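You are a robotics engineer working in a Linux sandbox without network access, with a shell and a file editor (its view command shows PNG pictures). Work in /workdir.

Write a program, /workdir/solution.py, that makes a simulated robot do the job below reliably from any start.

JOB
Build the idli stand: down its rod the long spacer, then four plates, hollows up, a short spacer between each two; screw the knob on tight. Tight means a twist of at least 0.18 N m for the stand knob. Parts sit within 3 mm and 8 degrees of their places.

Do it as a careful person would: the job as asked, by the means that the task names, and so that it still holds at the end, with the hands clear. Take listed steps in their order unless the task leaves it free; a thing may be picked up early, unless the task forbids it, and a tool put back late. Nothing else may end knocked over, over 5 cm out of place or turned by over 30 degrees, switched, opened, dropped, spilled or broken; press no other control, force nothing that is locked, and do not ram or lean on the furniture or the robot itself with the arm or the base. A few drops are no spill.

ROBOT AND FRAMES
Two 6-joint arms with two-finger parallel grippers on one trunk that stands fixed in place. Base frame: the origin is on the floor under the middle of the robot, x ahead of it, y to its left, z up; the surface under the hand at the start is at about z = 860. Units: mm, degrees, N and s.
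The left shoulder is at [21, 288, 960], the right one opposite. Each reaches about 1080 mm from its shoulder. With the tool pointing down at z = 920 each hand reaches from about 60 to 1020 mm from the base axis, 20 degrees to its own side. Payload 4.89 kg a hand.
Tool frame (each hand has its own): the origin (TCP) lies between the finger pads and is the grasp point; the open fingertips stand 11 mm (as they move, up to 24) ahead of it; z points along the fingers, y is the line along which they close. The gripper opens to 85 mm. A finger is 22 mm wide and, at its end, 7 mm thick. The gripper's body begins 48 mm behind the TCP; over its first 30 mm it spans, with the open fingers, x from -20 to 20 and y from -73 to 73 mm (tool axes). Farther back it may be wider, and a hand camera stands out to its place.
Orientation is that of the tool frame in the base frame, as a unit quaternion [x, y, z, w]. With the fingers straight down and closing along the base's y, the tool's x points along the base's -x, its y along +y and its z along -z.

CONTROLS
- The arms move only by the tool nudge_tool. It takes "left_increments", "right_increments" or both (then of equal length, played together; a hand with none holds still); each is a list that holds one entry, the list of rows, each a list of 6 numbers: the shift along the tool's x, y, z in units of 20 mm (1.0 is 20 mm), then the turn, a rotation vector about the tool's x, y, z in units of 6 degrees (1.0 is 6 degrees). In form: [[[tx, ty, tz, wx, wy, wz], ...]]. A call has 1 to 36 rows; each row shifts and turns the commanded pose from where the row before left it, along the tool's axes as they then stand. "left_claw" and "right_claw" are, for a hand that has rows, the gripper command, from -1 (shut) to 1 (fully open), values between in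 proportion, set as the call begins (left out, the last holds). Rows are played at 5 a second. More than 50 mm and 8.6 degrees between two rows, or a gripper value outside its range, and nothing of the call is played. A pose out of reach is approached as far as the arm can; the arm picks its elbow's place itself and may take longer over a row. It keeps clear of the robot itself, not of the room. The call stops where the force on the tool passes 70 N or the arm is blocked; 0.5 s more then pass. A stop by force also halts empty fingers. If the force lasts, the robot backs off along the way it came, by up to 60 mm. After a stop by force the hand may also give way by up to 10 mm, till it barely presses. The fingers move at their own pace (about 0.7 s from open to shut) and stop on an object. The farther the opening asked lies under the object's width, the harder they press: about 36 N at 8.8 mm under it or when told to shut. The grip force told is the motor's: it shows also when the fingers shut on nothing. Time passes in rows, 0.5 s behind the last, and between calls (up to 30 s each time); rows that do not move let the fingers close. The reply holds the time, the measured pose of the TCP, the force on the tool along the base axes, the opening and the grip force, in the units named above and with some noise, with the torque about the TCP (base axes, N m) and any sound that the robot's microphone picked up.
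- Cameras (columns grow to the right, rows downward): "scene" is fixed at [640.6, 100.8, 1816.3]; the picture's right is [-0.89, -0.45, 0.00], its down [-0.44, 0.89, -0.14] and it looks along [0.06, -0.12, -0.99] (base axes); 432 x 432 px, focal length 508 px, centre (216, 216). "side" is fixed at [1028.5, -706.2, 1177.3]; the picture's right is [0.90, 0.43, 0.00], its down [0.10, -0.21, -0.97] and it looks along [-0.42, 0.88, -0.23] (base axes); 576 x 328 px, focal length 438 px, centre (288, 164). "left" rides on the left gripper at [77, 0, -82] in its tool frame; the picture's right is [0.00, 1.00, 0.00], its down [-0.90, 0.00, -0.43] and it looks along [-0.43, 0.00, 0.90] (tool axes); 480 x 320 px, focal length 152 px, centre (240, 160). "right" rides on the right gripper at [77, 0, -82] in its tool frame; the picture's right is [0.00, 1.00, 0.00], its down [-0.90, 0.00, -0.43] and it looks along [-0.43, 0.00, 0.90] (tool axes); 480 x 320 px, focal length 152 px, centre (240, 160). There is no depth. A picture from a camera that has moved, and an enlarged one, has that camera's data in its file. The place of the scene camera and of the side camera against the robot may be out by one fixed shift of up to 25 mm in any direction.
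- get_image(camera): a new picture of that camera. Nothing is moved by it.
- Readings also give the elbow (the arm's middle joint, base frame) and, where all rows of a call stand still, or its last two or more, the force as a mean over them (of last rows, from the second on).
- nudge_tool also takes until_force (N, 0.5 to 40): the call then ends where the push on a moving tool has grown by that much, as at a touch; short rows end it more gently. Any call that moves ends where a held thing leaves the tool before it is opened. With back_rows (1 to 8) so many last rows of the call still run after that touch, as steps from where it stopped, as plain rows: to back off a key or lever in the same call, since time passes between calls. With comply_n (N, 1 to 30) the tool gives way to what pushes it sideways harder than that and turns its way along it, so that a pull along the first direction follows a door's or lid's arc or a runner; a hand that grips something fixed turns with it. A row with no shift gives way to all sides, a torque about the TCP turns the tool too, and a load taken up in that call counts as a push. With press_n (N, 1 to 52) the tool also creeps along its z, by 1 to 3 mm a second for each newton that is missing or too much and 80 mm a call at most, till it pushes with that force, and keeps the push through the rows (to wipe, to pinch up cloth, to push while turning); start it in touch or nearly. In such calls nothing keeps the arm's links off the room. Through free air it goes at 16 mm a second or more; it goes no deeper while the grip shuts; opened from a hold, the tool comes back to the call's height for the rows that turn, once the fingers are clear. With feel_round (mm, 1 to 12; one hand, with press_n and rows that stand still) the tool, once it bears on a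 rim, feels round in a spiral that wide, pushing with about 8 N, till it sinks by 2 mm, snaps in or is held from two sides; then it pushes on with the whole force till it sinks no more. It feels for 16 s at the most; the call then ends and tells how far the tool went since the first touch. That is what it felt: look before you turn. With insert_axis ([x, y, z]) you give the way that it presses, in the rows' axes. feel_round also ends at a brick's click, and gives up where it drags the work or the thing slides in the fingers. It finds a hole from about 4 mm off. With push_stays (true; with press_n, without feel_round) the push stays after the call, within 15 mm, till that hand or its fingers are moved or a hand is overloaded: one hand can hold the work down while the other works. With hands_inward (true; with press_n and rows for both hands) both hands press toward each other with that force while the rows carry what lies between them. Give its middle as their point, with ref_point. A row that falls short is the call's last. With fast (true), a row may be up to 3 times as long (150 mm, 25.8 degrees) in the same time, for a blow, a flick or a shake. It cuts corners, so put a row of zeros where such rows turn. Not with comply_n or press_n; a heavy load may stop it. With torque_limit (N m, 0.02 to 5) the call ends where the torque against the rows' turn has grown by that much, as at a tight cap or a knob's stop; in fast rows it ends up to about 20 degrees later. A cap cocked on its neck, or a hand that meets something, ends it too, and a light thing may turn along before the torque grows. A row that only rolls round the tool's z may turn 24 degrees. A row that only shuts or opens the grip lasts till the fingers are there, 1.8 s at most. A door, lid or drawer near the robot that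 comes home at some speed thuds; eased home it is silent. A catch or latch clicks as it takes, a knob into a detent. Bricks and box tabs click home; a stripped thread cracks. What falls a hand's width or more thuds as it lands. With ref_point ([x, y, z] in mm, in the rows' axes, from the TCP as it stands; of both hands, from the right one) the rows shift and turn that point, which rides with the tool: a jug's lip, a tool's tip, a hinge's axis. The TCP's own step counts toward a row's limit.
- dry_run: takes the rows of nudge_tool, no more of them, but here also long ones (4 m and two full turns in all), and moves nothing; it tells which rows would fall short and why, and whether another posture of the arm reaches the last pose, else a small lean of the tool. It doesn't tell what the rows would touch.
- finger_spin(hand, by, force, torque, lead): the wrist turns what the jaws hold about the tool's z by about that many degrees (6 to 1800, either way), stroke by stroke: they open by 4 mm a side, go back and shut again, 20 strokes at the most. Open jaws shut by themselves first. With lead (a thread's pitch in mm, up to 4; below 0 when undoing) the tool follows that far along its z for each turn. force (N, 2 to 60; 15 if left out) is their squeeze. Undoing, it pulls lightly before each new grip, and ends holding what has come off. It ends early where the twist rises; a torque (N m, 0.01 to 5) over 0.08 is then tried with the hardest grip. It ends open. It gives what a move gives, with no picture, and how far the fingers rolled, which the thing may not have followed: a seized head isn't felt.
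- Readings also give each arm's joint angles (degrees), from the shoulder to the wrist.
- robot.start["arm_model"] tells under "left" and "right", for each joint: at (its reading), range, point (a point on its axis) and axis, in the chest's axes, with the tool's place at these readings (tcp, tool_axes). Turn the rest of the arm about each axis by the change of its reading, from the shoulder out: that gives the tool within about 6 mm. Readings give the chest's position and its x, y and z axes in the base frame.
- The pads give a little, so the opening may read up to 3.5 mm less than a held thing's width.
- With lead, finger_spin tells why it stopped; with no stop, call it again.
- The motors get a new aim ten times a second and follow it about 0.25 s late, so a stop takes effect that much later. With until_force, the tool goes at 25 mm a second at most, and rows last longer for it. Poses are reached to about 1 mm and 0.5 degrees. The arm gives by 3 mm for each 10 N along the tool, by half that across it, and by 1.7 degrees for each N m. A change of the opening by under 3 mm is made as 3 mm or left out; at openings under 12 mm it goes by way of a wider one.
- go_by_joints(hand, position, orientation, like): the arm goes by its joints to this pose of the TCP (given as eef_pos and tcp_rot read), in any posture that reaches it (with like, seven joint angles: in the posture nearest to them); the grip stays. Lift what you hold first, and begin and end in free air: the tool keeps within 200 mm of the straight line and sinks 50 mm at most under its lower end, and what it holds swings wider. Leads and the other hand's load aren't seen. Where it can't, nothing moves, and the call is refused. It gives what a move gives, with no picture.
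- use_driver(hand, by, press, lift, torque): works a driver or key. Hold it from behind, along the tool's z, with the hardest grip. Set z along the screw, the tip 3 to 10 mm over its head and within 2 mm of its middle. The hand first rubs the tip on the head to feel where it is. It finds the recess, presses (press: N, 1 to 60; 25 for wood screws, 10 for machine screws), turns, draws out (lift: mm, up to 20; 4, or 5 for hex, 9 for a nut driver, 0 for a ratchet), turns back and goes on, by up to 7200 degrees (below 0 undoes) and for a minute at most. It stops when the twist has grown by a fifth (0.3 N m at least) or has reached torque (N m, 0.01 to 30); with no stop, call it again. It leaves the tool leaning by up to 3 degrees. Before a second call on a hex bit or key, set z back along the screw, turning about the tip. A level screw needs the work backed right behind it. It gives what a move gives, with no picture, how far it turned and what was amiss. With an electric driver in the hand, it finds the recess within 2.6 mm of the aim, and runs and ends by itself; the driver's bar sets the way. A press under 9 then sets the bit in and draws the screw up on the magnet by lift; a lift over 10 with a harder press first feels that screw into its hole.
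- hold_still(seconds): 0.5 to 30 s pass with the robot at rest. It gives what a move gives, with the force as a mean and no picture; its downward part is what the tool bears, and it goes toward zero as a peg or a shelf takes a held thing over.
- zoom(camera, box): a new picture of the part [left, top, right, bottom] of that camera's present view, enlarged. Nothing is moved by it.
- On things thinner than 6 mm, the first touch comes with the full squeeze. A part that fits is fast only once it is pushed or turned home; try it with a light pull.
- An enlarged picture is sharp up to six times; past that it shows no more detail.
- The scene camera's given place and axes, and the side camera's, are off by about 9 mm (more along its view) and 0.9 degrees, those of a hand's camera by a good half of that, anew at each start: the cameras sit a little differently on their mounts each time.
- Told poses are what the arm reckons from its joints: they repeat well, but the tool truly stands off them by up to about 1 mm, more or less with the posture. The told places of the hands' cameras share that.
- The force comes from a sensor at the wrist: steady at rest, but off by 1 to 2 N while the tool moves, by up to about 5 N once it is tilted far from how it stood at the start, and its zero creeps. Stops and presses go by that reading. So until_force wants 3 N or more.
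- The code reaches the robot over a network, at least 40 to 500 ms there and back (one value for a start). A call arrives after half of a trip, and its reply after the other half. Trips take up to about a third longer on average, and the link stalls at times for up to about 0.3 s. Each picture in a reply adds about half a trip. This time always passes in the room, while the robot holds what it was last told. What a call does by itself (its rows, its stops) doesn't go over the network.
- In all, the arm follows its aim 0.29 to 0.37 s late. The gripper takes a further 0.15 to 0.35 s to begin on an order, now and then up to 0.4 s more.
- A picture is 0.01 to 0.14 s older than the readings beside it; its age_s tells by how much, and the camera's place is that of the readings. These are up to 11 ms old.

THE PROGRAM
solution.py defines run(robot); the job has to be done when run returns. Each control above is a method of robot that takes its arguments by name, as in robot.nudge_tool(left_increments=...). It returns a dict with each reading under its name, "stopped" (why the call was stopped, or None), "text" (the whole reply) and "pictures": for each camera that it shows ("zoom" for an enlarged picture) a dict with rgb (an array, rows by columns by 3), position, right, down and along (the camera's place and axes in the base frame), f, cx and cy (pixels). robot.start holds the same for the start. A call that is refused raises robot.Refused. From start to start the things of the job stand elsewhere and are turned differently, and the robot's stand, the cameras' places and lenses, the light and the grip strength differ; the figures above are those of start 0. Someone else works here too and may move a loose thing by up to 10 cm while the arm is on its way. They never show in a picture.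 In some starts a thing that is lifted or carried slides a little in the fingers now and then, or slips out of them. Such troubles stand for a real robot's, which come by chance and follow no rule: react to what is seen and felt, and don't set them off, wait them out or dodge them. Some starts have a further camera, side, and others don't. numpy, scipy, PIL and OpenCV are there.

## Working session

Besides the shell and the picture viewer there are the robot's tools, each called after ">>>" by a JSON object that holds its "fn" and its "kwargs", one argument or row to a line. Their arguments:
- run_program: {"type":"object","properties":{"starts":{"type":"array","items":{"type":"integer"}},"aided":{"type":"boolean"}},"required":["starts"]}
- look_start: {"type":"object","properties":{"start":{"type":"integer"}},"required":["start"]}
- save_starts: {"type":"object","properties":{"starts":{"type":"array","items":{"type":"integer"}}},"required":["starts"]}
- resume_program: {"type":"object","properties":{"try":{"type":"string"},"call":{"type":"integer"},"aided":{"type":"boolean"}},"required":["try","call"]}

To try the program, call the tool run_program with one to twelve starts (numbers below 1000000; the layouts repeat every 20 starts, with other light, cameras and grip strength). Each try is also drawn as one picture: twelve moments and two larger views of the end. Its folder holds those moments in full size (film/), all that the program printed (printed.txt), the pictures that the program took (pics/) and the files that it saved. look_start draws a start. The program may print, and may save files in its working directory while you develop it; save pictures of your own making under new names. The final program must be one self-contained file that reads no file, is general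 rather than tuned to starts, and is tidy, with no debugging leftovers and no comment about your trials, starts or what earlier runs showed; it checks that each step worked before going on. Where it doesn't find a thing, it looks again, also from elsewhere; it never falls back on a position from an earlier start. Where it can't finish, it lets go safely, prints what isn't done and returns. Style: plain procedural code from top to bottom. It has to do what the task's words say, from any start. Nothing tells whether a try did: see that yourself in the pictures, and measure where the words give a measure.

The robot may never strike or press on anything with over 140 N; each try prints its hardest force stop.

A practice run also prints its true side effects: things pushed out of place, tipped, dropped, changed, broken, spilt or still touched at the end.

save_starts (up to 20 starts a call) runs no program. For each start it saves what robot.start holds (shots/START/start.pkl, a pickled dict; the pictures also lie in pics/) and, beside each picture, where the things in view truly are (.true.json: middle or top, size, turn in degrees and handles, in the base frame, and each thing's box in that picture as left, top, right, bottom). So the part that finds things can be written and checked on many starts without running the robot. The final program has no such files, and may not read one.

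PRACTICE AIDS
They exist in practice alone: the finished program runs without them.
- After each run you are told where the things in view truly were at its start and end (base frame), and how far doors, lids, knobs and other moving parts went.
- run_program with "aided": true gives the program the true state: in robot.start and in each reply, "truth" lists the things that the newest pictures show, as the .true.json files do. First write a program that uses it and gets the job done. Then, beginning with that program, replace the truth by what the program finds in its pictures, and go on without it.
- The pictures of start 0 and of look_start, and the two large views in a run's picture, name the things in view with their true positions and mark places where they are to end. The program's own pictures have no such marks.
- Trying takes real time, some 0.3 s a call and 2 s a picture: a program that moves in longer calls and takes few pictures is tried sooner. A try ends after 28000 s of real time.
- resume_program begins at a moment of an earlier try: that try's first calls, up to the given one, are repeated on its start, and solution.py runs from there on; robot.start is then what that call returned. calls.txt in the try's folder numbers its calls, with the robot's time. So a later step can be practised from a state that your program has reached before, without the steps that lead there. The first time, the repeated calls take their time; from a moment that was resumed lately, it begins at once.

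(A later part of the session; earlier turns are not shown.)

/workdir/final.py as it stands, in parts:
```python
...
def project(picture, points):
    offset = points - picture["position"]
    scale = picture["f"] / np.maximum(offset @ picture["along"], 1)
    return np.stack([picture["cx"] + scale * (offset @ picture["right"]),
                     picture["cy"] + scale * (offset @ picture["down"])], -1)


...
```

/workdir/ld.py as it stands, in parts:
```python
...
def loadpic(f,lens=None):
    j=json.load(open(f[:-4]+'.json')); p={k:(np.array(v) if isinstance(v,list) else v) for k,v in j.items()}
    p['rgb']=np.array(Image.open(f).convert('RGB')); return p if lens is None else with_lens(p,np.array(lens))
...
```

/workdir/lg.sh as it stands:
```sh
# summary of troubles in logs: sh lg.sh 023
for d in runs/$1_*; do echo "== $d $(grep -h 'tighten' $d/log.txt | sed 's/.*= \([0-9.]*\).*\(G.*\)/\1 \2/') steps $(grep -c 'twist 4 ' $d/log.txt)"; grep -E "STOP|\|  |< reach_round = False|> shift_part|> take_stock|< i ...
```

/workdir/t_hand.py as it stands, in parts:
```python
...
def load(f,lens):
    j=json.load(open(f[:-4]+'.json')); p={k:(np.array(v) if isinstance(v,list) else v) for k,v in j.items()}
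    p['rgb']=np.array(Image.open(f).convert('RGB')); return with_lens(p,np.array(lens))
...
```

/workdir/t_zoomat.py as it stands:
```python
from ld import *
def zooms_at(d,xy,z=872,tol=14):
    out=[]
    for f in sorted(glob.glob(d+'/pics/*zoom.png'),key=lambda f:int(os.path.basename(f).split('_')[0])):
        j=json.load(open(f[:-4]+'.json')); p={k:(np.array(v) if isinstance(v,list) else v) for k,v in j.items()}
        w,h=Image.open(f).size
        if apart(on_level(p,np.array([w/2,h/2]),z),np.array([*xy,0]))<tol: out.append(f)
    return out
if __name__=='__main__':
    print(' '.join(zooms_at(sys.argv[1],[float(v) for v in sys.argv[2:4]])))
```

```bash
cd /workdir && for d in runs/04[5-8]_*; do echo == $d; grep -E "STOP|\|  |shift_part|reach_round =|pick_up =|is_seated =|enlist|take_stock|feel" $d/log.txt | cut -c1-170 | head -24; done
```

```text
== runs/045_start336
  42   543       - enlist plate@[538.8 206.2 903.2] lean38.3 fit1.23 (err[-1.2 -0.8 -0.8] T39) = True  
  42   543 > shift_part  plate@[538.8 206.2 903.2] lean38.3 fit1.23 (err[-1.2 -0.8 -0.8] T39)
  45   561       - feel [525.7 215.1 959.6 -34.3  30. ] = 0.20 at[525.8 214.5 958.8] F[ 1.8 -1.   0.8] Tz0.04 op42.8 G0.1 
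  49   567       - feel [525.4 215.5 924.6 -34.3  30. ] = 0.19 at[525.3 215.3 923.7] F[ 1.5 -1.4  0.3] Tz0.08 op30.8 G0.0 
  49   567     < reach_round = True  
  51   572     - feel [525.4 215.5 959.4 -34.3  30. ] = 0.08 at[525.5 215.3 959.1] F[ 1.6 -1.5 -0.4] Tz0.06 op17.9 G42.7 
  52   575   < pick_up = True  
  54   586     - feel [430.9   4.3 937.3 -60.   -8.3] = 0.34 at[432.1   4.  936.1] F[ 0.3 -0.7 -0.2] Tz0.02 op17.9 G42.9 
  55   588     - feel [430.9   4.3 905.3 -60.   -8.3] = 0.35 at[431.7   4.3 903.7] F[ 0.1 -0.7 -0.6] Tz0.02 op17.9 G42.6 
  56   590     - feel [430.9   4.3 894.3 -60.   -8.3] = 4.35 at[432.1   4.2 898.6] F[ 0.2 -0.9 -0.7] Tz0.02 op17.9 G42.7 
  58   594     - feel [431.2   4.3 933.6 -60.   -8.3] = 0.19 at[431.8   3.9 933. ] F[ 0.4 -0.5 -0.6] Tz0.02 op30.8 G0.0 
  65   603         - enlist plate@[432.8   3.5 871.6] lean0.0 fit1.53 (err[-0.2 -0.5 -0.4] T0) = True  
  65   603 < shift_part = None  
  68   616     - feel [428.1  11.7 932.6 -60.   45. ] = 0.31 at[427.8  12.  931.1] F[ 1.8 -1.6  0.5] Tz-0.01 op42.8 G0.0 
  72   622     - feel [427.6  12.1 897.6 -60.   45. ] = 0.23 at[427.1  12.7 896.7] F[ 1.7 -1.8  0.3] Tz0.01 op30.8 G0.1 
  72   622   < reach_round = True  
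  74   627   - feel [427.5  12.2 932.4 -60.   45. ] = 0.35 at[427.2  12.4 930.7] F[ 1.9 -1.5 -0.4] Tz-0.05 op17.9 G42.4 
  75   630 < pick_up = True  
  84   648   - feel [595.9 159.4 957.1 -70.   45. ] = 7.61 at[596.7 159.  964.7] F[ 1.8 -1.7  0.6] Tz-0.03 op17.9 G42.7 
  86   653   - feel [ 584.   192.5 1000.1  -70.    45. ] = 0.09 at[ 584.1  192.4 1000.5] F[ 1.8 -2.1 -0.4] Tz-0.06 op30.8 G0.0 
  93   662 < is_seated = True  
  97   679     - feel [572.    3.8 929.5  50.   45. ] = 2.04 at[573.8   3.2 930.1] F[-1.1  1.7  0.3] Tz-0.17 op41.2 G0.0 
 101   685     - feel [571.3   3.8 894.5  50.   45. ] = 0.14 at[571.6   4.1 895. ] F[-1.1  1.1  0.5] Tz-0.13 op29.1 G0.0 
 101   685   < reach_round = True  
== runs/046_start329
  43  1168       - enlist plate@[ 588.6   28.3 1010.7] lean34.9 fit1.24 (err[0.6 0.3 1.7] T35) = True  
  43  1168 > shift_part  plate@[ 588.6   28.3 1010.7] lean34.9 fit1.24 (err[0.6 0.3 1.7] T35)
  47  1186       - feel [ 583.6   18.4 1071.7   63.3   15. ] = 0.14 at[ 583.1   18.6 1072.2] F[-1.  -0.9  0. ] Tz-0.01 op43.5 G0.0 
  51  1194       - feel [ 583.4   19.2 1036.7   63.3   15. ] = 0.15 at[ 583.2   18.6 1037.1] F[-1.3 -0.3  0.5] Tz-0.03 op30.4 G0.0 
  51  1194     < reach_round = True  
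  53  1199     - feel [ 583.4   19.1 1071.8   63.3   15. ] = 0.11 at[ 583.3   18.8 1071.3] F[-0.8 -0.7 -0.2] Tz-0.04 op16.3 G35.5 
  54  1201   < pick_up = True  
  56  1212     !! STOP stopped in row 26 (right hand): the held thing left the tool; the commanded pose is now the measured one
  56  1212     - feel [394.  194.9 938.8 150.  -19.9] = 24.55 at[394.  195.2 963.3] F[-0.1 -2.3  0.2] Tz0.11 op0.0 G28.6 
  58  1217     - feel [394.  194.9 998.3 150.  -19.9] = 0.08 at[393.7 194.7 998.2] F[-0.4 -1.9 -0.9] Tz0.07 op30.7 G0.1 
  66  1234         - enlist plate@[399.8 193.6 872.1] lean0.0 fit1.57 (err[ 0.8 -0.4  0.1] T0) = True  
  66  1234 < shift_part = None  
  70  1253     - feel [396.6 184.7 933.   70.   45. ] = 0.31 at[397.1 185.5 931.8] F[-1.5  0.3  1.2] Tz-0.15 op42.9 G0.2 
  74  1261     - feel [395.5 184.4 898.   70.   45. ] = 0.27 at[395.9 185.3 897.1] F[-2.   0.1  0.8] Tz-0.19 op30.7 G0.0 
  74  1261   < reach_round = True  
  76  1266   - feel [395.6 184.6 932.8  70.   45. ] = 0.33 at[396.  185.7 931.7] F[-1.8  0.2  0. ] Tz-0.20 op17.6 G35.5 
  77  1270 < pick_up = True  
  86  1288   - feel [ 603.7   40.8 1017.9  110.    45. ] = 6.83 at[ 603.8   41.2 1024.7] F[-2.3  3.1  2.6] Tz-0.03 op16.8 G36.1 
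  88  1295   - feel [ 615.8    7.6 1060.   110.    45. ] = 0.08 at[ 615.6    7.8 1059.7] F[-1.8  2.8  1. ] Tz-0.07 op30.7 G0.1 
  96  1310 < is_seated = True  
  99  1325     - feel [ 514.  -137.   929.7  -60.     0. ] = 0.30 at[ 514.5 -137.2  928.3] F[ 0.5 -0.4  1.7] Tz-0.03 op53.6 G0.0 
 103  1332     - feel [ 514.8 -137.3  894.7  -60.     0. ] = 0.18 at[ 515.5 -137.2  894.1] F[ 0.2 -0.4  1.4] Tz-0.01 op41.6 G0.0 
 103  1332   < reach_round = True  
 105  1337   - feel [ 515.  -137.3  929.6  -60.     0. ] = 0.17 at[ 515.6 -137.4  929. ] F[ 0.2 -0.5  0.4] Tz-0.02 op28.8 G35.8 
== runs/047_start301
  42  1391       - enlist plate@[691.4 107.5 932.8] lean77.0 fit1.25 (err[-1.6 -0.5 -0.2] T76) = True  
  42  1391 > shift_part  plate@[691.4 107.5 932.8] lean77.0 fit1.25 (err[-1.6 -0.5 -0.2] T76)
  46  1414       - feel [672.5 123.5 982.7 139.6 -45. ] = 0.26 at[672.6 123.1 983.9] F[ 1.3  0.7 -0.5] Tz-0.12 op42.8 G0.1 
  50  1421       - feel [673.5 123.4 947.7 139.6 -45. ] = 0.27 at[673.6 123.3 949. ] F[ 1.3  0.5 -0.6] Tz-0.12 op30.8 G0.0 
  50  1421     < reach_round = True  
  52  1427     - feel [629.2 169.1 951.9 139.6 -45. ] = 0.30 at[630.  169.3 953.2] F[ 1.3  0.2 -1.5] Tz-0.10 op18.0 G24.3 
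  53  1431   < pick_up = True  
  55  1444     - feel [ 576.7 -140.3  938.4   45.    32. ] = 0.19 at[ 576.  -140.6  938.9] F[ 0.8  0.7 -0.2] Tz0.00 op17.6 G25.2 
  56  1446     - feel [ 576.7 -140.3  906.4   45.    32. ] = 0.18 at[ 575.9 -140.4  906.7] F[1.2 0.5 0.1] Tz0.02 op17.6 G24.9 
  57  1448     - feel [ 576.7 -140.3  895.4   45.    32. ] = 3.56 at[ 576.2 -140.4  898.9] F[0.9 0.9 0.5] Tz-0.01 op17.6 G24.3 
  59  1453     - feel [ 576.6 -140.3  933.9   45.    32. ] = 0.10 at[ 576.1 -140.3  934.1] F[ 1.2  1.  -0.5] Tz-0.02 op30.8 G0.0 
  66  1464         - enlist plate@[ 583.3 -132.9  871.9] lean0.0 fit1.46 (err[-0.7 -0.9 -0.1] T0) = True  
  66  1464 < shift_part = None  
  70  1482     - feel [ 581.7 -123.6  932.9  -80.    45. ] = 0.37 at[ 582.1 -123.3  931.1] F[ 0.8 -0.2 -0.9] Tz-0.04 op42.8 G0.0 
  74  1489     - feel [ 581.5 -123.6  897.9  -80.    45. ] = 0.23 at[ 581.5 -123.4  896.7] F[ 0.1 -1.1 -0.7] Tz0.04 op30.8 G0.0 
  74  1489   < reach_round = True  
  76  1494   - feel [ 581.5 -123.6  932.6  -80.    45. ] = 2.04 at[ 581.5 -123.8  930.6] F[ 0.4 -0.8 -3.2] Tz-0.02 op18.0 G24.4 
  77  1498 < pick_up = True  
  86  1516   - feel [ 746.2   58.  1017.6  -70.    45. ] = 6.98 at[ 745.6   57.7 1024.6] F[ 0.8 -1.5 -0.3] Tz-0.03 op18.0 G24.7 
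  88  1522   - feel [ 734.    91.2 1059.9  -70.    45. ] = 0.16 at[ 733.3   91.  1059.5] F[ 1.2 -0.9 -1.4] Tz-0.06 op31.2 G0.1 
  97  1543 < is_seated = True  
  97  1543 > shift_part  knob@[ 755. -162.  882.] lean0.0 fit1.50 (err[0. 0. 0.] T0)
 101  1566       - feel [ 757.3 -158.   934.4   60.   -15. ] = 0.20 at[ 758.1 -157.5  933.9] F[1.6 0.5 0.1] Tz-0.02 op53.6 G0.1 
 105  1573       - feel [ 757.2 -158.4  899.4   60.   -15. ] = 0.14 at[ 757.4 -157.8  899.1] F[1.6 0.4 0.2] Tz-0.02 op41.6 G0.1 
== runs/048_start330
  42   367       - enlist plate@[598.2 268.8 892.7] lean15.0 fit1.45 (err[ 0.2 -0.2  0.7] T15) = True  
  42   367 > shift_part  plate@[598.2 268.8 892.7] lean15.0 fit1.45 (err[ 0.2 -0.2  0.7] T15)
  46   387       - feel [598.3 262.2 952.3  90.8  15. ] = 0.32 at[598.  260.9 951.4] F[-0.5 -0.8  1. ] Tz-0.04 op43.2 G0.1 
  50   393       - feel [599.4 262.3 917.3  90.8  15. ] = 0.23 at[600.3 261.7 916.9] F[-0.7 -0.7  0.3] Tz-0.04 op31.3 G0.1 
  50   393     < reach_round = True  
  52   398     - feel [599.6 262.2 952.2  90.8  15. ] = 0.24 at[600.3 261.7 951.4] F[-0.3 -0.8 -0.8] Tz-0.04 op16.7 G28.1 
  53   401   < pick_up = True  
  55   415     - feel [ 431.  -156.4  936.1   60.    -0. ] = 0.29 at[ 431.7 -156.3  937.4] F[ 0.6 -0.5 -0.6] Tz-0.01 op16.7 G27.9 
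  56   417     - feel [ 431.  -156.4  904.1   60.    -0. ] = 0.25 at[ 431.4 -156.2  905.3] F[ 0.3 -0.6  0.4] Tz-0.01 op16.7 G27.8 
  57   418     - feel [ 431.  -156.4  893.1   60.    -0. ] = 4.27 at[ 431.7 -156.2  897.4] F[-0.1 -0.7  0.1] Tz0.00 op16.7 G27.4 
  59   423     - feel [ 431.1 -156.4  932.4   60.    -0. ] = 0.09 at[ 431.5 -156.1  932.5] F[ 0.2 -0.9 -0.8] Tz-0.03 op30.8 G0.0 
  66   431         - enlist plate@[ 432.  -156.3  871.6] lean0.0 fit1.54 (err[-0.  -1.3 -0.4] T0) = True  
  66   431 < shift_part = None  
  70   446     - feel [594.  333.2 941.  -50.   45. ] = 0.22 at[594.  332.5 940.1] F[-0.2  0.3  0.4] Tz0.00 op42.9 G0.0 
  74   452     - feel [594.3 332.8 906.  -50.   45. ] = 0.04 at[594.1 332.7 905.9] F[0.3 0.3 0.8] Tz-0.04 op30.8 G0.0 
  74   452   < reach_round = True  
  76   457   - feel [594.2 332.7 940.9 -50.   45. ] = 0.17 at[593.7 332.5 940.3] F[ 0.6  0.4 -0.7] Tz-0.08 op18.1 G28.6 
  77   460 < pick_up = True  
  86   474   - feel [596.2 160.4 928.9 -70.   45. ] = 6.91 at[596.8 159.7 935.8] F[-0.5 -0.2  1.1] Tz0.03 op18.1 G27.6 
  88   479   - feel [584.2 193.5 971.2 -70.   45. ] = 0.18 at[584.6 192.7 971. ] F[-0.3 -0.1 -0.6] Tz0.03 op30.8 G0.1 
  95   488 < is_seated = True  
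  99   504     - feel [515.   35.  933.4  50.   45. ] = 0.39 at[514.4  35.1 935.2] F[-0.5 -1.9  0.5] Tz0.03 op40.8 G0.1 
 103   511     - feel [540.7  63.6 894.5  50.   45. ] = 0.30 at[541.1  64.1 895.8] F[-0.8 -2.5  0.5] Tz0.04 op28.9 G0.1 
 103   511   < reach_round = True  
```

```bash
cd /workdir && awk '$1>=97' runs/047_start301/log.txt | grep -E "STOP|\|  |shift_part|plan_|reach_round =|pick_up =|is_seated =|enlist|take_stock|tighten" | cut -c1-210 | head -30
```

```text
  97  1543 < is_seated = True  
  97  1543 - plan_screwing knob@[ 755. -162.  882.] lean0.0 fit1.50 (err[0. 0. 0.] T0) = None  
  97  1543 > shift_part  knob@[ 755. -162.  882.] lean0.0 fit1.50 (err[0. 0. 0.] T0)
  97  1543   - plan_shift knob@[ 755. -162.  882.] lean0.0 fit1.50 (err[0. 0. 0.] T0) = (<right [ 757.3 -158.   899.4   60.   -15. ] way[ 0.  0. 35.] w28 g41 sc140>,<right [579.  228.3 895.3 150.  -15. ] way[ 0
 105  1573     < reach_round = True  
 108  1582   < pick_up = True  
 123  1624       - enlist knob@[583.8 224.  873.9] lean0.0 fit1.26 (err[-0.2 -2.  -0.1] T0) = True  
 123  1624 < shift_part = None  4s
 123  1624 - plan_screwing knob@[583.8 224.  873.9] lean0.0 fit1.26 (err[-0.2 -2.  -0.1] T0) = (<left [583.8 224.  894.6 -90.    0. ] way[ 0.  0. 35.] w29 g42 sc6>,None)  
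 130  1644   < reach_round = True  
 133  1652   !! STOP stopped in row 8 (left hand): the held thing left the tool; the commanded pose is now the measured one
 133  1652   |  heard: thud
 133  1652 < pick_up = False  
 140  1663     - enlist short spacer@[587.1 207.8 862.1] lean54.7 fit0.49 (err[-161.9  158.8 -125.9] T0) = False  
 140  1663   > take_stock 
 184  1745       - enlist knob@[748.5 200.5 882.1] lean178.5 fit1.37 (err[-0.5 -0.5  0.1] T180) = True  
 184  1745   < take_stock = None  3s
 184  1745 > shift_part  knob@[748.5 200.5 882.1] lean178.5 fit1.37 (err[-0.5 -0.5  0.1] T180)
 184  1745   - plan_shift knob@[748.5 200.5 882.1] lean178.5 fit1.37 (err[-0.5 -0.5  0.1] T180) = (<left [743.6 212.2 894.8 -67.2  45. ] way[ 0.  0. 35.] w28 g41 sc76>,<left [586.3 213.8 890.8 -75.  -44.6] way[
 191  1768     < reach_round = True  
 194  1777   < pick_up = True  
 207  1810       - enlist knob@[577.  225.1 874.7] lean93.5 fit1.16 (err[-1.  -0.9  0.7] T93) = True  
 207  1810 < shift_part = None  3s
 207  1810 > shift_part  knob@[577.  225.1 874.7] lean93.5 fit1.16 (err[-1.  -0.9  0.7] T93)
 207  1810   - plan_shift knob@[577.  225.1 874.7] lean93.5 fit1.16 (err[-1.  -0.9  0.7] T93) = (<left [574.  237.5 887.5 -76.2  45. ] way[ 0.  0. 35.] w28 g41 sc92>,<left [583.  253.3 890.6 -90.  -45. ] way[ 0
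 214  1833     < reach_round = True  
 217  1842   < pick_up = True  
 230  1875       - enlist knob@[582.8 264.4 873.9] lean0.0 fit1.19 (err[-0.2 -1.6 -0.1] T0) = True  
 230  1875 < shift_part = None  4s
 230  1875 - plan_screwing knob@[582.8 264.4 873.9] lean0.0 fit1.19 (err[-0.2 -1.6 -0.1] T0) = (<left [582.8 264.4 894.6 -60.    0. ] way[ 0.  0. 35.] w29 g42 sc9>,None)  
```

```bash
cd /workdir && cp -r src src_v7 && (cat final.py dev.py hook_fuzz.txt; echo "_WHICH=[1,3,5,7];_NDROP=2") > solution.py && python -m py_compile solution.py && echo ok
```

```text
ok
```

>>> {"fn": "run_program", "kwargs": {
  "starts": [331,333,342,344,346,348,352,354],
  "aided": true
}}

```text
start 331: the program ran to its end; ended at 2508 s after 979 calls; force stops 0; side effects: none; picture: runs/049_start331/film.png
truly, at the start (base frame, mm): long spacer middle [775.0, 10.0, 881.0], turned -90.0 degrees; idli plate middle [750.0, 275.0, 880.0], turned -90.0 degrees; short spacer middle [715.0, -50.0, 875.0], turned -90.0 degrees; idli plate middle [900.0, 275.0, 880.0], turned -65.0 degrees; short spacer middle [715.0, -110.0, 875.0], turned -90.0 degrees; idli plate middle [900.0, 100.0, 880.0], turned -40.0 degrees; short spacer middle [733.0, -4.0, 875.0], turned 104.0 degrees; idli plate middle [900.0, -75.0, 880.0], turned -15.0 degrees; stand knob middle [767.0, -155.0, 882.0], turned 76.0 degrees; coconut half middle [740.0, -340.0, 885.0], turned -90.0 degrees; idli stand foot middle [750.0, 100.0, 944.0], turned -90.0 degrees; peanut meal bowl middle [700.0, -440.0, 879.0], turned -90.0 degrees; blue parts board middle [825.0, 100.0, 864.0], turned -90.0 degrees; coconut scraper crank middle [960.0, -277.0, 970.0], turned to 0.0 degrees (shut 0.0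, open 360.0)
truly, at the end (base frame, mm): long spacer middle [750.0, 99.0, 893.0], turned -88.0 degrees; idli plate middle [751.0, 99.0, 940.0], turned -92.0 degrees; short spacer middle [751.0, 99.0, 959.0], turned -84.0 degrees; idli plate middle [751.0, 99.0, 1000.0], turned -75.0 degrees; short spacer middle [751.0, 99.0, 989.0], turned -95.0 degrees; idli plate middle [750.0, 99.0, 910.0], turned -88.0 degrees; short spacer middle [751.0, 99.0, 929.0], turned 107.0 degrees; idli plate middle [751.0, 99.0, 970.0], turned -29.0 degrees; stand knob middle [750.0, 99.0, 1026.0], turned 24.0 degrees; peanut meal bowl middle [700.0, -440.0, 879.0], turned -90.0 degrees
truly, parts that move: coconut scraper crank turns from 0 (shut) to 360 (open) degrees: 0 at the start, 0 to 0 on the way, 0 at the end; lime press lever turns from 0 (shut) to 100 (open) degrees: 100 at the start, 100 to 100 on the way, 100 at the end; coffee mill crank turns from 0 (shut) to 360 (open) degrees: 0 at the start, 0 to 0 on the way, 0 at the end; puri press lid turns from 0 (shut) to 100 (open) degrees: 100 at the start, 100 to 100 on the way, 100 at the end
The stand is built; its knob took a twist of 0.32 N m.
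cpu 123

start 333: the program ran to its end; ended at 1044 s after 490 calls; force stops 0; side effects: none; picture: runs/049_start333/film.png
truly, at the start (base frame, mm): long spacer middle [625.0, -90.0, 881.0], turned -90.0 degrees; idli plate middle [600.0, 175.0, 880.0], turned -90.0 degrees; short spacer middle [565.0, -150.0, 875.0], turned -90.0 degrees; idli plate middle [750.0, 175.0, 880.0], turned -65.0 degrees; short spacer middle [553.0, -203.0, 875.0], turned 101.0 degrees; idli plate middle [750.0, 0.0, 880.0], turned -40.0 degrees; short spacer middle [553.0, -77.0, 875.0], turned -56.0 degrees; idli plate middle [750.0, -175.0, 880.0], turned -15.0 degrees; stand knob middle [619.0, -238.0, 882.0], turned -151.0 degrees; coconut scraper crank middle [810.0, -377.0, 970.0], turned to 0.0 degrees (shut 0.0, open 360.0); coconut half middle [590.0, -440.0, 885.0], turned -90.0 degrees; idli stand foot middle [600.0, 0.0, 944.0], turned -90.0 degrees; peanut meal bowl middle [550.0, -540.0, 879.0], turned -90.0 degrees; blue parts board middle [675.0, 0.0, 864.0], turned -90.0 degrees; spice box lid middle [650.0, -730.0, 932.0], turned -90.0 degrees; coffee mill crank middle [930.0, -160.0, 974.0], turned to 0.0 degrees (shut 0.0, open 360.0)
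truly, at the end (base frame, mm): long spacer middle [601.0, -1.0, 893.0], turned -76.0 degrees; idli plate middle [601.0, -1.0, 940.0], turned -102.0 degrees; short spacer middle [601.0, -1.0, 959.0], turned -107.0 degrees; idli plate middle [601.0, -1.0, 970.0], turned -103.0 degrees; short spacer middle [601.0, -1.0, 989.0], turned 104.0 degrees; idli plate middle [601.0, -1.0, 910.0], turned 18.0 degrees; short spacer middle [601.0, -1.0, 929.0], turned -62.0 degrees; idli plate middle [601.0, -1.0, 1000.0], turned -41.0 degrees; stand knob middle [601.0, -1.0, 1026.0], turned 119.0 degrees; coconut half middle [590.0, -440.0, 885.0], turned -90.0 degrees; peanut meal bowl middle [550.0, -540.0, 879.0], turned -90.0 degrees; round rolling board middle [635.0, 500.0, 877.0], turned -90.0 degrees; oil bowl middle [550.0, 675.0, 880.0], turned -90.0 degrees
truly, parts that move: coconut scraper crank turns from 0 (shut) to 360 (open) degrees: 0 at the start, 0 to 0 on the way, 0 at the end; coffee mill crank turns from 0 (shut) to 360 (open) degrees: 0 at the start, 0 to 0 on the way, 0 at the end; lime press lever turns from 0 (shut) to 100 (open) degrees: 100 at the start, 100 to 100 on the way, 100 at the end; puri press lid turns from 0 (shut) to 100 (open) degrees: 100 at the start, 100 to 100 on the way, 100 at the end
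The stand is built; its knob took a twist of 0.32 N m.
cpu 28

start 342: the program ran to its end; ended at 1279 s after 584 calls; force stops 0; side effects: none; picture: runs/049_start342/film.png
truly, at the start (base frame, mm): long spacer middle [675.0, -90.0, 881.0], turned -90.0 degrees; idli plate middle [650.0, 175.0, 880.0], turned -90.0 degrees; short spacer middle [615.0, -150.0, 875.0], turned -90.0 degrees; idli plate middle [819.0, 205.0, 880.0], turned -172.0 degrees; short spacer middle [615.0, -210.0, 875.0], turned -90.0 degrees; idli plate middle [800.0, 0.0, 880.0], turned -40.0 degrees; short spacer middle [615.0, -90.0, 875.0], turned -90.0 degrees; idli plate middle [800.0, -175.0, 880.0], turned -15.0 degrees; stand knob middle [659.0, -208.0, 882.0], turned -4.0 degrees; idli stand foot middle [650.0, 0.0, 944.0], turned -90.0 degrees; blue parts board middle [725.0, 0.0, 864.0], turned -90.0 degrees; coconut half middle [640.0, -440.0, 885.0], turned -90.0 degrees; rolling pin middle [750.0, 335.0, 879.0], turned -90.0 degrees; peanut meal bowl middle [600.0, -540.0, 879.0], turned -90.0 degrees
truly, at the end (base frame, mm): long spacer middle [651.0, 1.0, 893.0], turned -74.0 degrees; idli plate middle [651.0, 1.0, 940.0], turned -122.0 degrees; short spacer middle [651.0, 1.0, 959.0], turned -57.0 degrees; idli plate middle [651.0, 1.0, 1000.0], turned -144.0 degrees; short spacer middle [650.0, 1.0, 989.0], turned -12.0 degrees; idli plate middle [650.0, 1.0, 910.0], turned -27.0 degrees; short spacer middle [650.0, 1.0, 929.0], turned -106.0 degrees; idli plate middle [650.0, 1.0, 970.0], turned 34.0 degrees; stand knob middle [650.0, 1.0, 1026.0], turned -114.0 degrees; peanut meal bowl middle [600.0, -540.0, 879.0], turned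 -90.0 degrees; coconut half middle [640.0, -440.0, 885.0], turned -90.0 degrees; round rolling board middle [685.0, 500.0, 877.0], turned -90.0 degrees; oil bowl middle [600.0, 675.0, 880.0], turned -90.0 degrees
truly, parts that move: coconut scraper crank turns from 0 (shut) to 360 (open) degrees: 0 at the start, 0 to 0 on the way, 0 at the end; coffee mill crank turns from 0 (shut) to 360 (open) degrees: 0 at the start, 0 to 0 on the way, 0 at the end; lime press lever turns from 0 (shut) to 100 (open) degrees: 100 at the start, 100 to 100 on the way, 100 at the end
The stand is built; its knob took a twist of 0.33 N m.
cpu 37

start 344: the program ran to its end; ended at 1817 s after 760 calls; force stops 0; side effects: none; picture: runs/049_start344/film.png
truly, at the start (base frame, mm): long spacer middle [625.0, -90.0, 881.0], turned -90.0 degrees; idli plate middle [600.0, 175.0, 880.0], turned -90.0 degrees; short spacer middle [565.0, -150.0, 875.0], turned -90.0 degrees; idli plate middle [750.0, 175.0, 880.0], turned -65.0 degrees; short spacer middle [583.0, -210.0, 875.0], turned -94.0 degrees; idli plate middle [750.0, 0.0, 880.0], turned -40.0 degrees; short spacer middle [565.0, -90.0, 875.0], turned -90.0 degrees; idli plate middle [750.0, -175.0, 880.0], turned -15.0 degrees; stand knob middle [469.0, -142.0, 874.0], turned 166.0 degrees; idli stand foot middle [600.0, 0.0, 944.0], turned -90.0 degrees; coconut half middle [590.0, -440.0, 885.0], turned -90.0 degrees; blue parts board middle [675.0, 0.0, 864.0], turned -90.0 degrees; peanut meal bowl middle [550.0, -540.0, 879.0], turned -90.0 degrees; coconut scraper crank middle [810.0, -377.0, 970.0], turned to 0.0 degrees (shut 0.0, open 360.0)
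truly, at the end (base frame, mm): long spacer middle [600.0, -1.0, 893.0], turned -69.0 degrees; idli plate middle [601.0, -1.0, 1000.0], turned -41.0 degrees; short spacer middle [601.0, -1.0, 959.0], turned -54.0 degrees; idli plate middle [600.0, -1.0, 970.0], turned -99.0 degrees; short spacer middle [601.0, -1.0, 989.0], turned 8.0 degrees; idli plate middle [601.0, -1.0, 910.0], turned -7.0 degrees; short spacer middle [601.0, -1.0, 929.0], turned -95.0 degrees; idli plate middle [600.0, -1.0, 940.0], turned 19.0 degrees; stand knob middle [600.0, -1.0, 1026.0], turned -23.0 degrees; coconut half middle [590.0, -440.0, 885.0], turned -90.0 degrees; peanut meal bowl middle [550.0, -540.0, 879.0], turned -90.0 degrees; round rolling board middle [635.0, 500.0, 877.0], turned -90.0 degrees; oil bowl middle [550.0, 675.0, 880.0], turned -90.0 degrees
truly, parts that move: coconut scraper crank turns from 0 (shut) to 360 (open) degrees: 0 at the start, 0 to 0 on the way, 0 at the end; coffee mill crank turns from 0 (shut) to 360 (open) degrees: 0 at the start, 0 to 0 on the way, 0 at the end; second top prep drawer slides from 0 (shut) to 290 (open) mm: 0 at the start, 0 to 0 on the way, 0 at the end; lime press lever turns from 0 (shut) to 100 (open) degrees: 100 at the start, 100 to 100 on the way, 100 at the end; third top prep drawer slides from 0 (shut) to 290 (open) mm: 0 at the start, 0 to 0 on the way, 0 at the end; puri press lid turns from 0 (shut) to 100 (open) degrees: 100 at the start, 100 to 100 on the way, 100 at the end; third middle prep drawer slides from 0 (shut) to 290 (open) mm: 0 at the start, 0 to 0 on the way, 0 at the end
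The stand is built; its knob took a twist of 0.31 N m.
cpu 58

start 346: the program ran to its end; ended at 2114 s after 912 calls; force stops 0; side effects: none; picture: runs/049_start346/film.png
truly, at the start (base frame, mm): long spacer middle [725.0, 10.0, 881.0], turned -90.0 degrees; idli plate middle [700.0, 275.0, 880.0], turned -90.0 degrees; short spacer middle [665.0, -50.0, 875.0], turned -90.0 degrees; idli plate middle [850.0, 275.0, 880.0], turned -65.0 degrees; short spacer middle [665.0, -110.0, 875.0], turned -90.0 degrees; idli plate middle [850.0, 100.0, 880.0], turned -40.0 degrees; short spacer middle [665.0, 10.0, 875.0], turned -90.0 degrees; idli plate middle [850.0, -75.0, 880.0], turned -15.0 degrees; stand knob middle [736.0, -58.0, 882.0], turned -92.0 degrees; coconut half middle [690.0, -340.0, 885.0], turned -90.0 degrees; peanut meal bowl middle [650.0, -440.0, 879.0], turned -90.0 degrees; idli stand foot middle [700.0, 100.0, 944.0], turned -90.0 degrees; blue parts board middle [775.0, 100.0, 864.0], turned -90.0 degrees; coconut scraper crank middle [910.0, -277.0, 970.0], turned to 0.0 degrees (shut 0.0, open 360.0)
truly, at the end (base frame, mm): long spacer middle [701.0, 100.0, 893.0], turned 84.0 degrees; idli plate middle [701.0, 100.0, 910.0], turned -107.0 degrees; short spacer middle [701.0, 100.0, 959.0], turned -73.0 degrees; idli plate middle [701.0, 100.0, 940.0], turned -127.0 degrees; short spacer middle [701.0, 100.0, 989.0], turned 67.0 degrees; idli plate middle [701.0, 100.0, 970.0], turned -42.0 degrees; short spacer middle [701.0, 100.0, 929.0], turned -107.0 degrees; idli plate middle [701.0, 100.0, 1000.0], turned -69.0 degrees; stand knob middle [701.0, 100.0, 1026.0], turned -102.0 degrees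; peanut meal bowl middle [650.0, -440.0, 879.0], turned -90.0 degrees; coconut half middle [690.0, -340.0, 885.0], turned -90.0 degrees
truly, parts that move: coconut scraper crank turns from 0 (shut) to 360 (open) degrees: 0 at the start, 0 to 0 on the way, 0 at the end; lime press lever turns from 0 (shut) to 100 (open) degrees: 100 at the start, 100 to 100 on the way, 100 at the end; coffee mill crank turns from 0 (shut) to 360 (open) degrees: 0 at the start, 0 to 0 on the way, 0 at the end; puri press lid turns from 0 (shut) to 100 (open) degrees: 100 at the start, 100 to 100 on the way, 100 at the end
The stand is built; its knob took a twist of 0.32 N m.
cpu 74

start 348: the program ran to its end; ended at 1568 s after 689 calls; force stops 0; side effects: none; picture: runs/049_start348/film.png
truly, at the start (base frame, mm): long spacer middle [675.0, -40.0, 881.0], turned -90.0 degrees; idli plate middle [650.0, 225.0, 880.0], turned -90.0 degrees; short spacer middle [615.0, -100.0, 875.0], turned -90.0 degrees; idli plate middle [800.0, 225.0, 880.0], turned -65.0 degrees; short spacer middle [597.0, -157.0, 875.0], turned 118.0 degrees; idli plate middle [800.0, 50.0, 880.0], turned -40.0 degrees; short spacer middle [604.0, -52.0, 875.0], turned 19.0 degrees; idli plate middle [800.0, -125.0, 880.0], turned -15.0 degrees; stand knob middle [647.0, -199.0, 882.0], turned -42.0 degrees; coconut half middle [640.0, -390.0, 885.0], turned -90.0 degrees; idli stand foot middle [650.0, 50.0, 944.0], turned -90.0 degrees; rolling pin middle [750.0, 385.0, 879.0], turned -90.0 degrees; peanut meal bowl middle [600.0, -490.0, 879.0], turned -90.0 degrees; blue parts board middle [725.0, 50.0, 864.0], turned -90.0 degrees; coconut scraper crank middle [860.0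, -327.0, 970.0], turned to 0.0 degrees (shut 0.0, open 360.0); round rolling board middle [685.0, 550.0, 877.0], turned -90.0 degrees
truly, at the end (base frame, mm): long spacer middle [650.0, 51.0, 893.0], turned -83.0 degrees; idli plate middle [650.0, 50.0, 910.0], turned -39.0 degrees; short spacer middle [650.0, 50.0, 959.0], turned 160.0 degrees; idli plate middle [650.0, 50.0, 1000.0], turned -98.0 degrees; short spacer middle [650.0, 51.0, 989.0], turned 113.0 degrees; idli plate middle [650.0, 50.0, 940.0], turned -42.0 degrees; short spacer middle [650.0, 50.0, 929.0], turned 36.0 degrees; idli plate middle [650.0, 51.0, 970.0], turned 4.0 degrees; stand knob middle [650.0, 50.0, 1026.0], turned -145.0 degrees; peanut meal bowl middle [600.0, -490.0, 879.0], turned -90.0 degrees; coconut half middle [640.0, -390.0, 885.0], turned -90.0 degrees; round rolling board middle [685.0, 550.0, 877.0], turned -90.0 degrees
truly, parts that move: coconut scraper crank turns from 0 (shut) to 360 (open) degrees: 0 at the start, 0 to 0 on the way, 0 at the end; lime press lever turns from 0 (shut) to 100 (open) degrees: 100 at the start, 100 to 100 on the way, 100 at the end; coffee mill crank turns from 0 (shut) to 360 (open) degrees: 0 at the start, 0 to 0 on the way, 0 at the end; puri press lid turns from 0 (shut) to 100 (open) degrees: 100 at the start, 100 to 100 on the way, 100 at the end
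The stand is built; its knob took a twist of 0.31 N m.
cpu 93

start 352: the program ran to its end; ended at 1389 s after 546 calls; force stops 0; side effects: none; picture: runs/049_start352/film.png
truly, at the start (base frame, mm): long spacer middle [675.0, -90.0, 881.0], turned -90.0 degrees; idli plate middle [650.0, 175.0, 880.0], turned -90.0 degrees; short spacer middle [615.0, -150.0, 875.0], turned -90.0 degrees; idli plate middle [800.0, 175.0, 880.0], turned -65.0 degrees; short spacer middle [615.0, -210.0, 875.0], turned -90.0 degrees; idli plate middle [800.0, 0.0, 880.0], turned -40.0 degrees; short spacer middle [615.0, -90.0, 875.0], turned -90.0 degrees; idli plate middle [800.0, -175.0, 880.0], turned -15.0 degrees; stand knob middle [581.0, -309.0, 874.0], turned 57.0 degrees; coconut half middle [640.0, -440.0, 885.0], turned -90.0 degrees; peanut meal bowl middle [600.0, -540.0, 879.0], turned -90.0 degrees; coconut scraper crank middle [860.0, -377.0, 970.0], turned to 0.0 degrees (shut 0.0, open 360.0); idli stand foot middle [650.0, 0.0, 944.0], turned -90.0 degrees
truly, at the end (base frame, mm): long spacer middle [651.0, 0.0, 893.0], turned -66.0 degrees; idli plate middle [651.0, 0.0, 910.0], turned -105.0 degrees; short spacer middle [651.0, 0.0, 959.0], turned 164.0 degrees; idli plate middle [651.0, 0.0, 970.0], turned -93.0 degrees; short spacer middle [651.0, 0.0, 989.0], turned 129.0 degrees; idli plate middle [651.0, 0.0, 1000.0], turned -138.0 degrees; short spacer middle [651.0, 0.0, 929.0], turned -130.0 degrees; idli plate middle [651.0, 0.0, 940.0], turned 2.0 degrees; stand knob middle [651.0, 0.0, 1026.0], turned -134.0 degrees; peanut meal bowl middle [600.0, -540.0, 879.0], turned -90.0 degrees; coconut half middle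 [640.0, -440.0, 885.0], turned -90.0 degrees; round rolling board middle [685.0, 500.0, 877.0], turned -90.0 degrees; oil bowl middle [600.0, 675.0, 880.0], turned -90.0 degrees
truly, parts that move: coconut scraper crank turns from 0 (shut) to 360 (open) degrees: 0 at the start, 0 to 0 on the way, 0 at the end; third top prep drawer slides from 0 (shut) to 290 (open) mm: 0 at the start, 0 to 0 on the way, 0 at the end; coffee mill crank turns from 0 (shut) to 360 (open) degrees: 0 at the start, 0 to 0 on the way, 0 at the end; second top prep drawer slides from 0 (shut) to 290 (open) mm: 0 at the start, 0 to 0 on the way, 0 at the end; lime press lever turns from 0 (shut) to 100 (open) degrees: 100 at the start, 100 to 100 on the way, 100 at the end; puri press lid turns from 0 (shut) to 100 (open) degrees: 100 at the start, 100 to 100 on the way, 100 at the end
The stand is built; its knob took a twist of 0.31 N m.
cpu 34

start 354: the program ran to its end; ended at 1223 s after 544 calls; force stops 0; side effects: none; picture: runs/049_start354/film.png
truly, at the start (base frame, mm): long spacer middle [721.0, 71.0, 881.0], turned -171.0 degrees; idli plate middle [700.0, 325.0, 880.0], turned -90.0 degrees; short spacer middle [665.0, 0.0, 875.0], turned -90.0 degrees; idli plate middle [860.0, 356.0, 880.0], turned 10.0 degrees; short spacer middle [665.0, -60.0, 875.0], turned -90.0 degrees; idli plate middle [850.0, 150.0, 880.0], turned -40.0 degrees; short spacer middle [665.0, 60.0, 875.0], turned -90.0 degrees; idli plate middle [850.0, -25.0, 880.0], turned -15.0 degrees; stand knob middle [635.0, -131.0, 874.0], turned -177.0 degrees; idli stand foot middle [700.0, 150.0, 944.0], turned -90.0 degrees; coconut half middle [690.0, -290.0, 885.0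], turned -90.0 degrees; peanut meal bowl middle [650.0, -390.0, 879.0], turned -90.0 degrees; blue parts board middle [775.0, 150.0, 864.0], turned -90.0 degrees
truly, at the end (base frame, mm): long spacer middle [701.0, 150.0, 893.0], turned -161.0 degrees; idli plate middle [701.0, 150.0, 1000.0], turned -151.0 degrees; short spacer middle [701.0, 150.0, 959.0], turned -109.0 degrees; idli plate middle [701.0, 150.0, 970.0], turned -38.0 degrees; short spacer middle [701.0, 150.0, 989.0], turned -86.0 degrees; idli plate middle [701.0, 149.0, 910.0], turned -50.0 degrees; short spacer middle [701.0, 149.0, 929.0], turned -80.0 degrees; idli plate middle [701.0, 150.0, 940.0], turned -12.0 degrees; stand knob middle [701.0, 150.0, 1026.0], turned 78.0 degrees; peanut meal bowl middle [650.0, -390.0, 879.0], turned -90.0 degrees
truly, parts that move: coconut scraper crank turns from 0 (shut) to 360 (open) degrees: 0 at the start, 0 to 0 on the way, 0 at the end; lime press lever turns from 0 (shut) to 100 (open) degrees: 100 at the start, 100 to 100 on the way, 100 at the end; coffee mill crank turns from 0 (shut) to 360 (open) degrees: 0 at the start, 0 to 0 on the way, 0 at the end; puri press lid turns from 0 (shut) to 100 (open) degrees: 100 at the start, 100 to 100 on the way, 100 at the end
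The stand is built; its knob took a twist of 0.32 N m.
cpu 39
```

```bash
cd /workdir && for s in 331 346 348 344; do echo == $s; grep -E "FUZZ drop|STOP|> shift_part|> take_stock|turn_over|reach_round = False|is_seated = False|in_hand = None|enlist plate.*lean([1-9][0-9]|[4-9])" runs/049_start$s/log.txt | sed 's/; the commanded.*//; s/  */ /g' | cut -c1-130 | tail -n +2; done
```

```text
== 331
 166 432 !! STOP stopped in row 7 (left hand): the held thing left the tool
 317 846 !! FUZZ drop plate [ 669.2 125.4 1084.8 330. 45. ]
 326 868 - enlist plate@[600.6 172. 871. ] lean179.1 fit1.32 = True 
 326 868 > shift_part plate@[600.6 172. 871. ] lean179.1 fit1.32
 326 868 > turn_over plate@[600.6 172. 871. ] lean179.1 fit1.32 <left [528.3 152.7 919.4 -75. 0. 60. ] way[ 0. 0. 35.] w72 g85 sc4
 342 925 < turn_over = None 
 425 1143 !! FUZZ drop plate [ 671.1 182.6 1084.8 -60. 45. ]
 433 1157 - enlist plate@[714.4 183.2 929.8] lean67.5 fit1.17 (err[-0.6 0.2 0.8] T67) = True 
 433 1157 > shift_part plate@[714.4 183.2 929.8] lean67.5 fit1.17 (err[-0.6 0.2 0.8] T67)
 462 1244 < reach_round = False 
 503 1342 > shift_part knob@[ 767. -155.1 881.9] lean0.0 fit1.37 (err[ 0. -0.1 -0.1] T0)
 539 1446 !! STOP stopped in row 11 (left hand): the held thing left the tool
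 547 1461 > take_stock 
 865 2170 > shift_part knob@[ 477.4 -661.4 873.9] lean0.0 fit1.36 (err[ 0.4 -0.4 -0.1] T0)
== 346
 52 88 - enlist plate@[ 671.5 -345. 882. ] lean160.8 fit0.44 (err[-178.5 -270. 2. ] T0) = False 
 52 88 - enlist plate@[ 698.2 -349.8 886. ] lean31.8 fit0.41 (err[-151.8 -274.8 6. ] T0) = False 
 76 151 - enlist plate@[ 945. -305.5 913.3] lean61.3 fit0.37 (err[ 95. -230.5 33.3] T0) = False 
 76 151 - enlist plate@[ 908.9 -339.6 888.2] lean162.1 fit0.33 (err[ 58.9 -264.6 8.2] T0) = False 
 154 360 !! STOP stopped in row 11 (right hand): the held thing left the tool
 163 384 > take_stock 
 277 614 > shift_part long spacer@[802.5 -5.1 874.8] lean90.0 fit1.27 (err[-0.5 -2.1 -0.2] T90)
 339 769 !! STOP stopped in row 5 (left hand): the held thing left the tool
 361 833 !! FUZZ drop plate [ 692.1 214. 1084.9 -54.8 45. ]
 369 851 - enlist plate@[701.8 204.2 891.3] lean10.8 fit1.51 (err[-0.2 -1.8 0.3] T10) = True 
 369 851 > shift_part plate@[701.8 204.2 891.3] lean10.8 fit1.51 (err[-0.2 -1.8 0.3] T10)
 466 1079 !! STOP stopped in row 5 (left hand): the held thing left the tool
 516 1198 !! STOP stopped in row 7 (right hand): the held thing left the tool
 589 1354 !! STOP stopped in row 9 (left hand): the held thing left the tool
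 597 1368 > take_stock 
 676 1516 > shift_part short spacer@[609.3 22.5 868.1] lean86.5 fit1.31 (err[ 0.3 -1.5 1.1] T90)
 700 1583 > shift_part short spacer@[542.5 -75.5 866.8] lean89.3 fit1.26 (err[ 0.5 -0.5 -0.2] T90)
 764 1746 !! FUZZ drop plate [ 599.7 202. 1084.9 -60. 45. ]
 773 1760 - enlist plate@[599.8 196.9 876.9] lean6.4 fit1.53 (err[-0.2 -1.1 0.9] T8) = True 
 773 1760 > shift_part plate@[599.8 196.9 876.9] lean6.4 fit1.53 (err[-0.2 -1.1 0.9] T8)
== 348
 50 80 - enlist plate@[ 622. -382.2 885.7] lean20.5 fit0.42 (err[-178. -257.2 5.7] T0) = False 
 50 80 - enlist plate@[ 629.3 -374.6 884.3] lean160.1 fit0.42 (err[-170.7 -249.6 4.3] T0) = False 
 84 167 - enlist plate@[ 868.1 -359.2 923.7] lean82.8 fit0.41 (err[ 68.1 -234.2 43.7] T0) = False 
 84 167 - enlist plate@[ 871. -380.1 874.6] lean168.8 fit0.29 (err[ 71. -255.1 -5.4] T0) = False 
 162 341 !! FUZZ drop plate [ 669.7 -8.1 1085.5 69.6 45. ]
 170 354 - enlist plate@[673.3 20.7 928.1] lean61.4 fit0.78 (err[ 2.3 -3.3 -0.9] T65) = False 
 170 354 - enlist plate@[644.2 36.7 909.8] lean146.3 fit0.49 (err[-26.8 12.7 -19.2] T65) = False 
 170 354 > take_stock 
 264 524 - enlist plate@[ 645.8 -402.3 885.5] lean156.9 fit0.45 (err[-154.2 -277.3 5.5] T0) = False 
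 264 524 - enlist plate@[ 621.9 -383.1 885.3] lean20.5 fit0.44 (err[-178.1 -258.1 5.3] T0) = False 
 272 545 - enlist plate@[ 866.7 -404.4 921.9] lean70.9 fit0.41 (err[ 66.7 -279.4 41.9] T0) = False 
 272 545 - enlist plate@[ 871.1 -380.4 875.3] lean169.4 fit0.27 (err[ 71.1 -255.4 -4.7] T0) = False 
 281 571 - enlist plate@[637.9 516.1 900.3] lean149.7 fit0.30 (err[-12.1 291.1 20.3] T0) = False 
 281 571 - enlist plate@[656.9 487.7 904.3] lean40.6 fit0.28 (err[ 6.9 262.7 24.3] T0) = False 
 289 590 - enlist plate@[745.8 553.2 907. ] lean148.0 fit0.33 (err[-54.2 328.2 27. ] T0) = False 
 289 590 - enlist plate@[755. 505.3 927.3] lean59.2 fit0.30 (err[-45. 280.3 47.3] T0) = False 
 297 613 - enlist plate@[938.4 586.8 914.8] lean149.8 fit0.48 (err[138.4 361.8 34.8] T0) = False 
 297 613 - enlist plate@[944.4 580.6 898.4] lean19.8 fit0.31 (err[144.4 355.6 18.4] T0) = False 
 304 635 - enlist plate@[ 505.1 -547.6 899.7] lean148.7 fit0.21 (err[-294.9 -422.6 19.7] T0) = False 
 304 635 - enlist plate@[ 432.9 -599.9 917.2] lean60.4 fit0.21 (err[-367.1 -474.9 37.2] T0) = False 
 312 659 - enlist plate@[ 920.8 -484.4 876.7] lean172.1 fit0.28 (err[ 120.8 -359.4 -3.3] T0) = False 
 312 659 - enlist plate@[ 924.2 -452.5 884.8] lean23.0 fit0.24 (err[ 124.2 -327.5 4.8] T0) = False 
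 318 672 - enlist plate@[ 264.9 -487.8 923.7] lean51.7 fit0.46 (err[-535.1 -362.8 43.7] T0) = False 
 318 672 - enlist plate@[ 284.8 -485.4 908.6] lean151.1 fit0.23 (err[-515.2 -360.4 28.6] T0) = False 
 327 699 - enlist plate@[672.6 21.6 924.6] lean61.2 fit0.76 (err[ 1.6 -2.4 -4.4] T65) = False 
 327 699 - enlist plate@[642.6 31.9 892.6] lean161.6 fit0.42 (err[-28.4 7.9 -36.4] T65) = False 
 335 723 - enlist plate@[669.5 48.8 886.7] lean166.8 fit0.41 (err[ -1.5 24.8 -42.3] T65) = False 
 335 723 - enlist plate@[633.8 44.9 881.1] lean10.6 fit0.38 (err[-37.2 20.9 -47.9] T65) = False 
 341 737 - enlist plate@[641.1 29.8 872. ] lean171.1 fit0.48 (err[-29.9 5.8 -57. ] T65) = False 
 348 754 - enlist plate@[672. 23.1 929.9] lean65.2 fit1.28 (err[ 1. -0.9 0.9] T65) = True 
 348 754 - enlist plate@[672.6 21.6 924.6] lean61.2 fit0.76 (err[ 1.6 -2.4 -4.4] T65) = False 
 348 754 > shift_part plate@[672. 23.1 929.9] lean65.2 fit1.28 (err[ 1. -0.9 0.9] T65)
 507 1118 !! FUZZ drop plate [ 779.8 -82.4 1085.8 -95.6 45. ]
== 344
 202 440 !! STOP stopped in row 8 (right hand): the held thing left the tool
 216 476 < reach_round = False 
 237 530 !! FUZZ drop plate [ 562.1 62.6 1084.5 -70. 45. ]
 245 544 - enlist plate@[558.8 71.1 907.4] lean31.9 fit1.66 (err[-0.2 0.1 1.4] T33) = True 
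 245 544 > shift_part plate@[558.8 71.1 907.4] lean31.9 fit1.66 (err[-0.2 0.1 1.4] T33)
 418 954 !! FUZZ drop plate [ 476.4 203.2 1084.4 -142.5 45. ]
 426 968 - enlist plate@[508.8 213.1 878.2] lean6.7 fit1.70 (err[-0.2 0.1 0.2] T7) = True 
 426 968 > shift_part plate@[508.8 213.1 878.2] lean6.7 fit1.70 (err[-0.2 0.1 0.2] T7)
 435 996 !! STOP stopped in row 6 (left hand): the held thing left the tool
 442 1009 - enlist plate@[508.2 214. 878.4] lean6.6 fit1.67 (err[ 0.2 -0. 0.4] T7) = True 
 442 1009 > shift_part plate@[508.2 214. 878.4] lean6.6 fit1.67 (err[ 0.2 -0. 0.4] T7)
 475 1098 !! STOP stopped in row 4 (left hand): the held thing left the tool
 511 1176 > shift_part knob@[ 469.4 -141.7 873.5] lean178.3 fit1.30 (err[ 0.4 0.3 -0.5] T180)
 536 1250 > shift_part knob@[ 440.5 -179.1 874.1] lean92.8 fit1.26 (err[0.5 0.9 0.1] T93)
 574 1361 !! STOP stopped in row 9 (left hand): the held thing left the tool
 582 1375 > take_stock 
 648 1497 > shift_part knob@[ 474.1 -109.4 874. ] lean93.2 fit1.24 (err[ 0.1 0.6 -0. ] T93)
```

```bash
cd /workdir && cat > t_drop4.py <<'E'
from t_zoomat import *
exec(open('ld.py').read())
import inspect as I
D=[pickle.load(open(f,'rb')) for f in sorted(glob.glob('runs/0[34]*/drop.pkl'))]
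C=[(d['pics'],np.array(d['lost']['centre']),d['lost']['tilt']) for d in D]
for s,xyz,T in ((348,(671,24,929),65),(331,(715,183,929),67),(344,(559,71,906),33),(346,(702,206,891),10),(344,(509,213,878),7)):
    d='runs/049_start%d'%s; t=open(d+'/log.txt').read(); lens={n:eval(l) for n,l,c in re.findall(r'calibrate (\w+) = None (\[.*\]) ([\d.]+)',t)}
    fs=sorted(glob.glob(d+'/pics/*zoom.png'),key=lambda f:int(os.path.basename(f).split('_')[0]))
    fs=[f for f in fs if json.load(open(f[:-4]+'.json'))['f']<560]
    good=[]
    for f in fs:
        p=loadpic(f); 
        if np.abs(project(p,np.array(xyz,float))-[240,160]).max()<120 and any(np.linalg.norm(np.array(x.get('middle',x.get('centre',[0,0,0])))-xyz)<4 for x in (json.load(open(f[:-4]+'.true.json')) if os.path.exists(f[:-4]+'.true.json') else []) if isinstance(x,dict)): good.append(f)
    print(s,len(fs),[os.path.basename(f) for f in good][:12])
E
python t_drop4.py; ls runs/049_start348/pics | head -5; grep -n "inspect_plate" runs/049_start348/log.txt | sed -n 13,16p; sed -n 160,172p runs/049_start348/calls.txt | cut -c1-150
```

```text
348 47 []
331 29 []
344 32 []
346 43 []
344 32 []
000_left.json
000_left.png
000_right.json
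000_right.png
000_scene.json
112: 164   346     > inspect_plate  [ 669.7   -8.1 1085.5] 65
119: 170   354     < inspect_plate = False  6s
150: 232   449       > inspect_plate  [799.7 225.2 880.4] 65
153: 241   472       < inspect_plate = True  
160 334.6 s nudge_tool
161 337.7 s nudge_tool
162 340.7 s nudge_tool
163 343.4 s nudge_tool
164 346.2 s nudge_tool
165 348.4 s nudge_tool
166 348.6 s zoom
167 350.7 s nudge_tool
168 350.9 s zoom
169 353.8 s nudge_tool
170 353.9 s zoom
171 362.0 s nudge_tool
172 363.9 s nudge_tool
```

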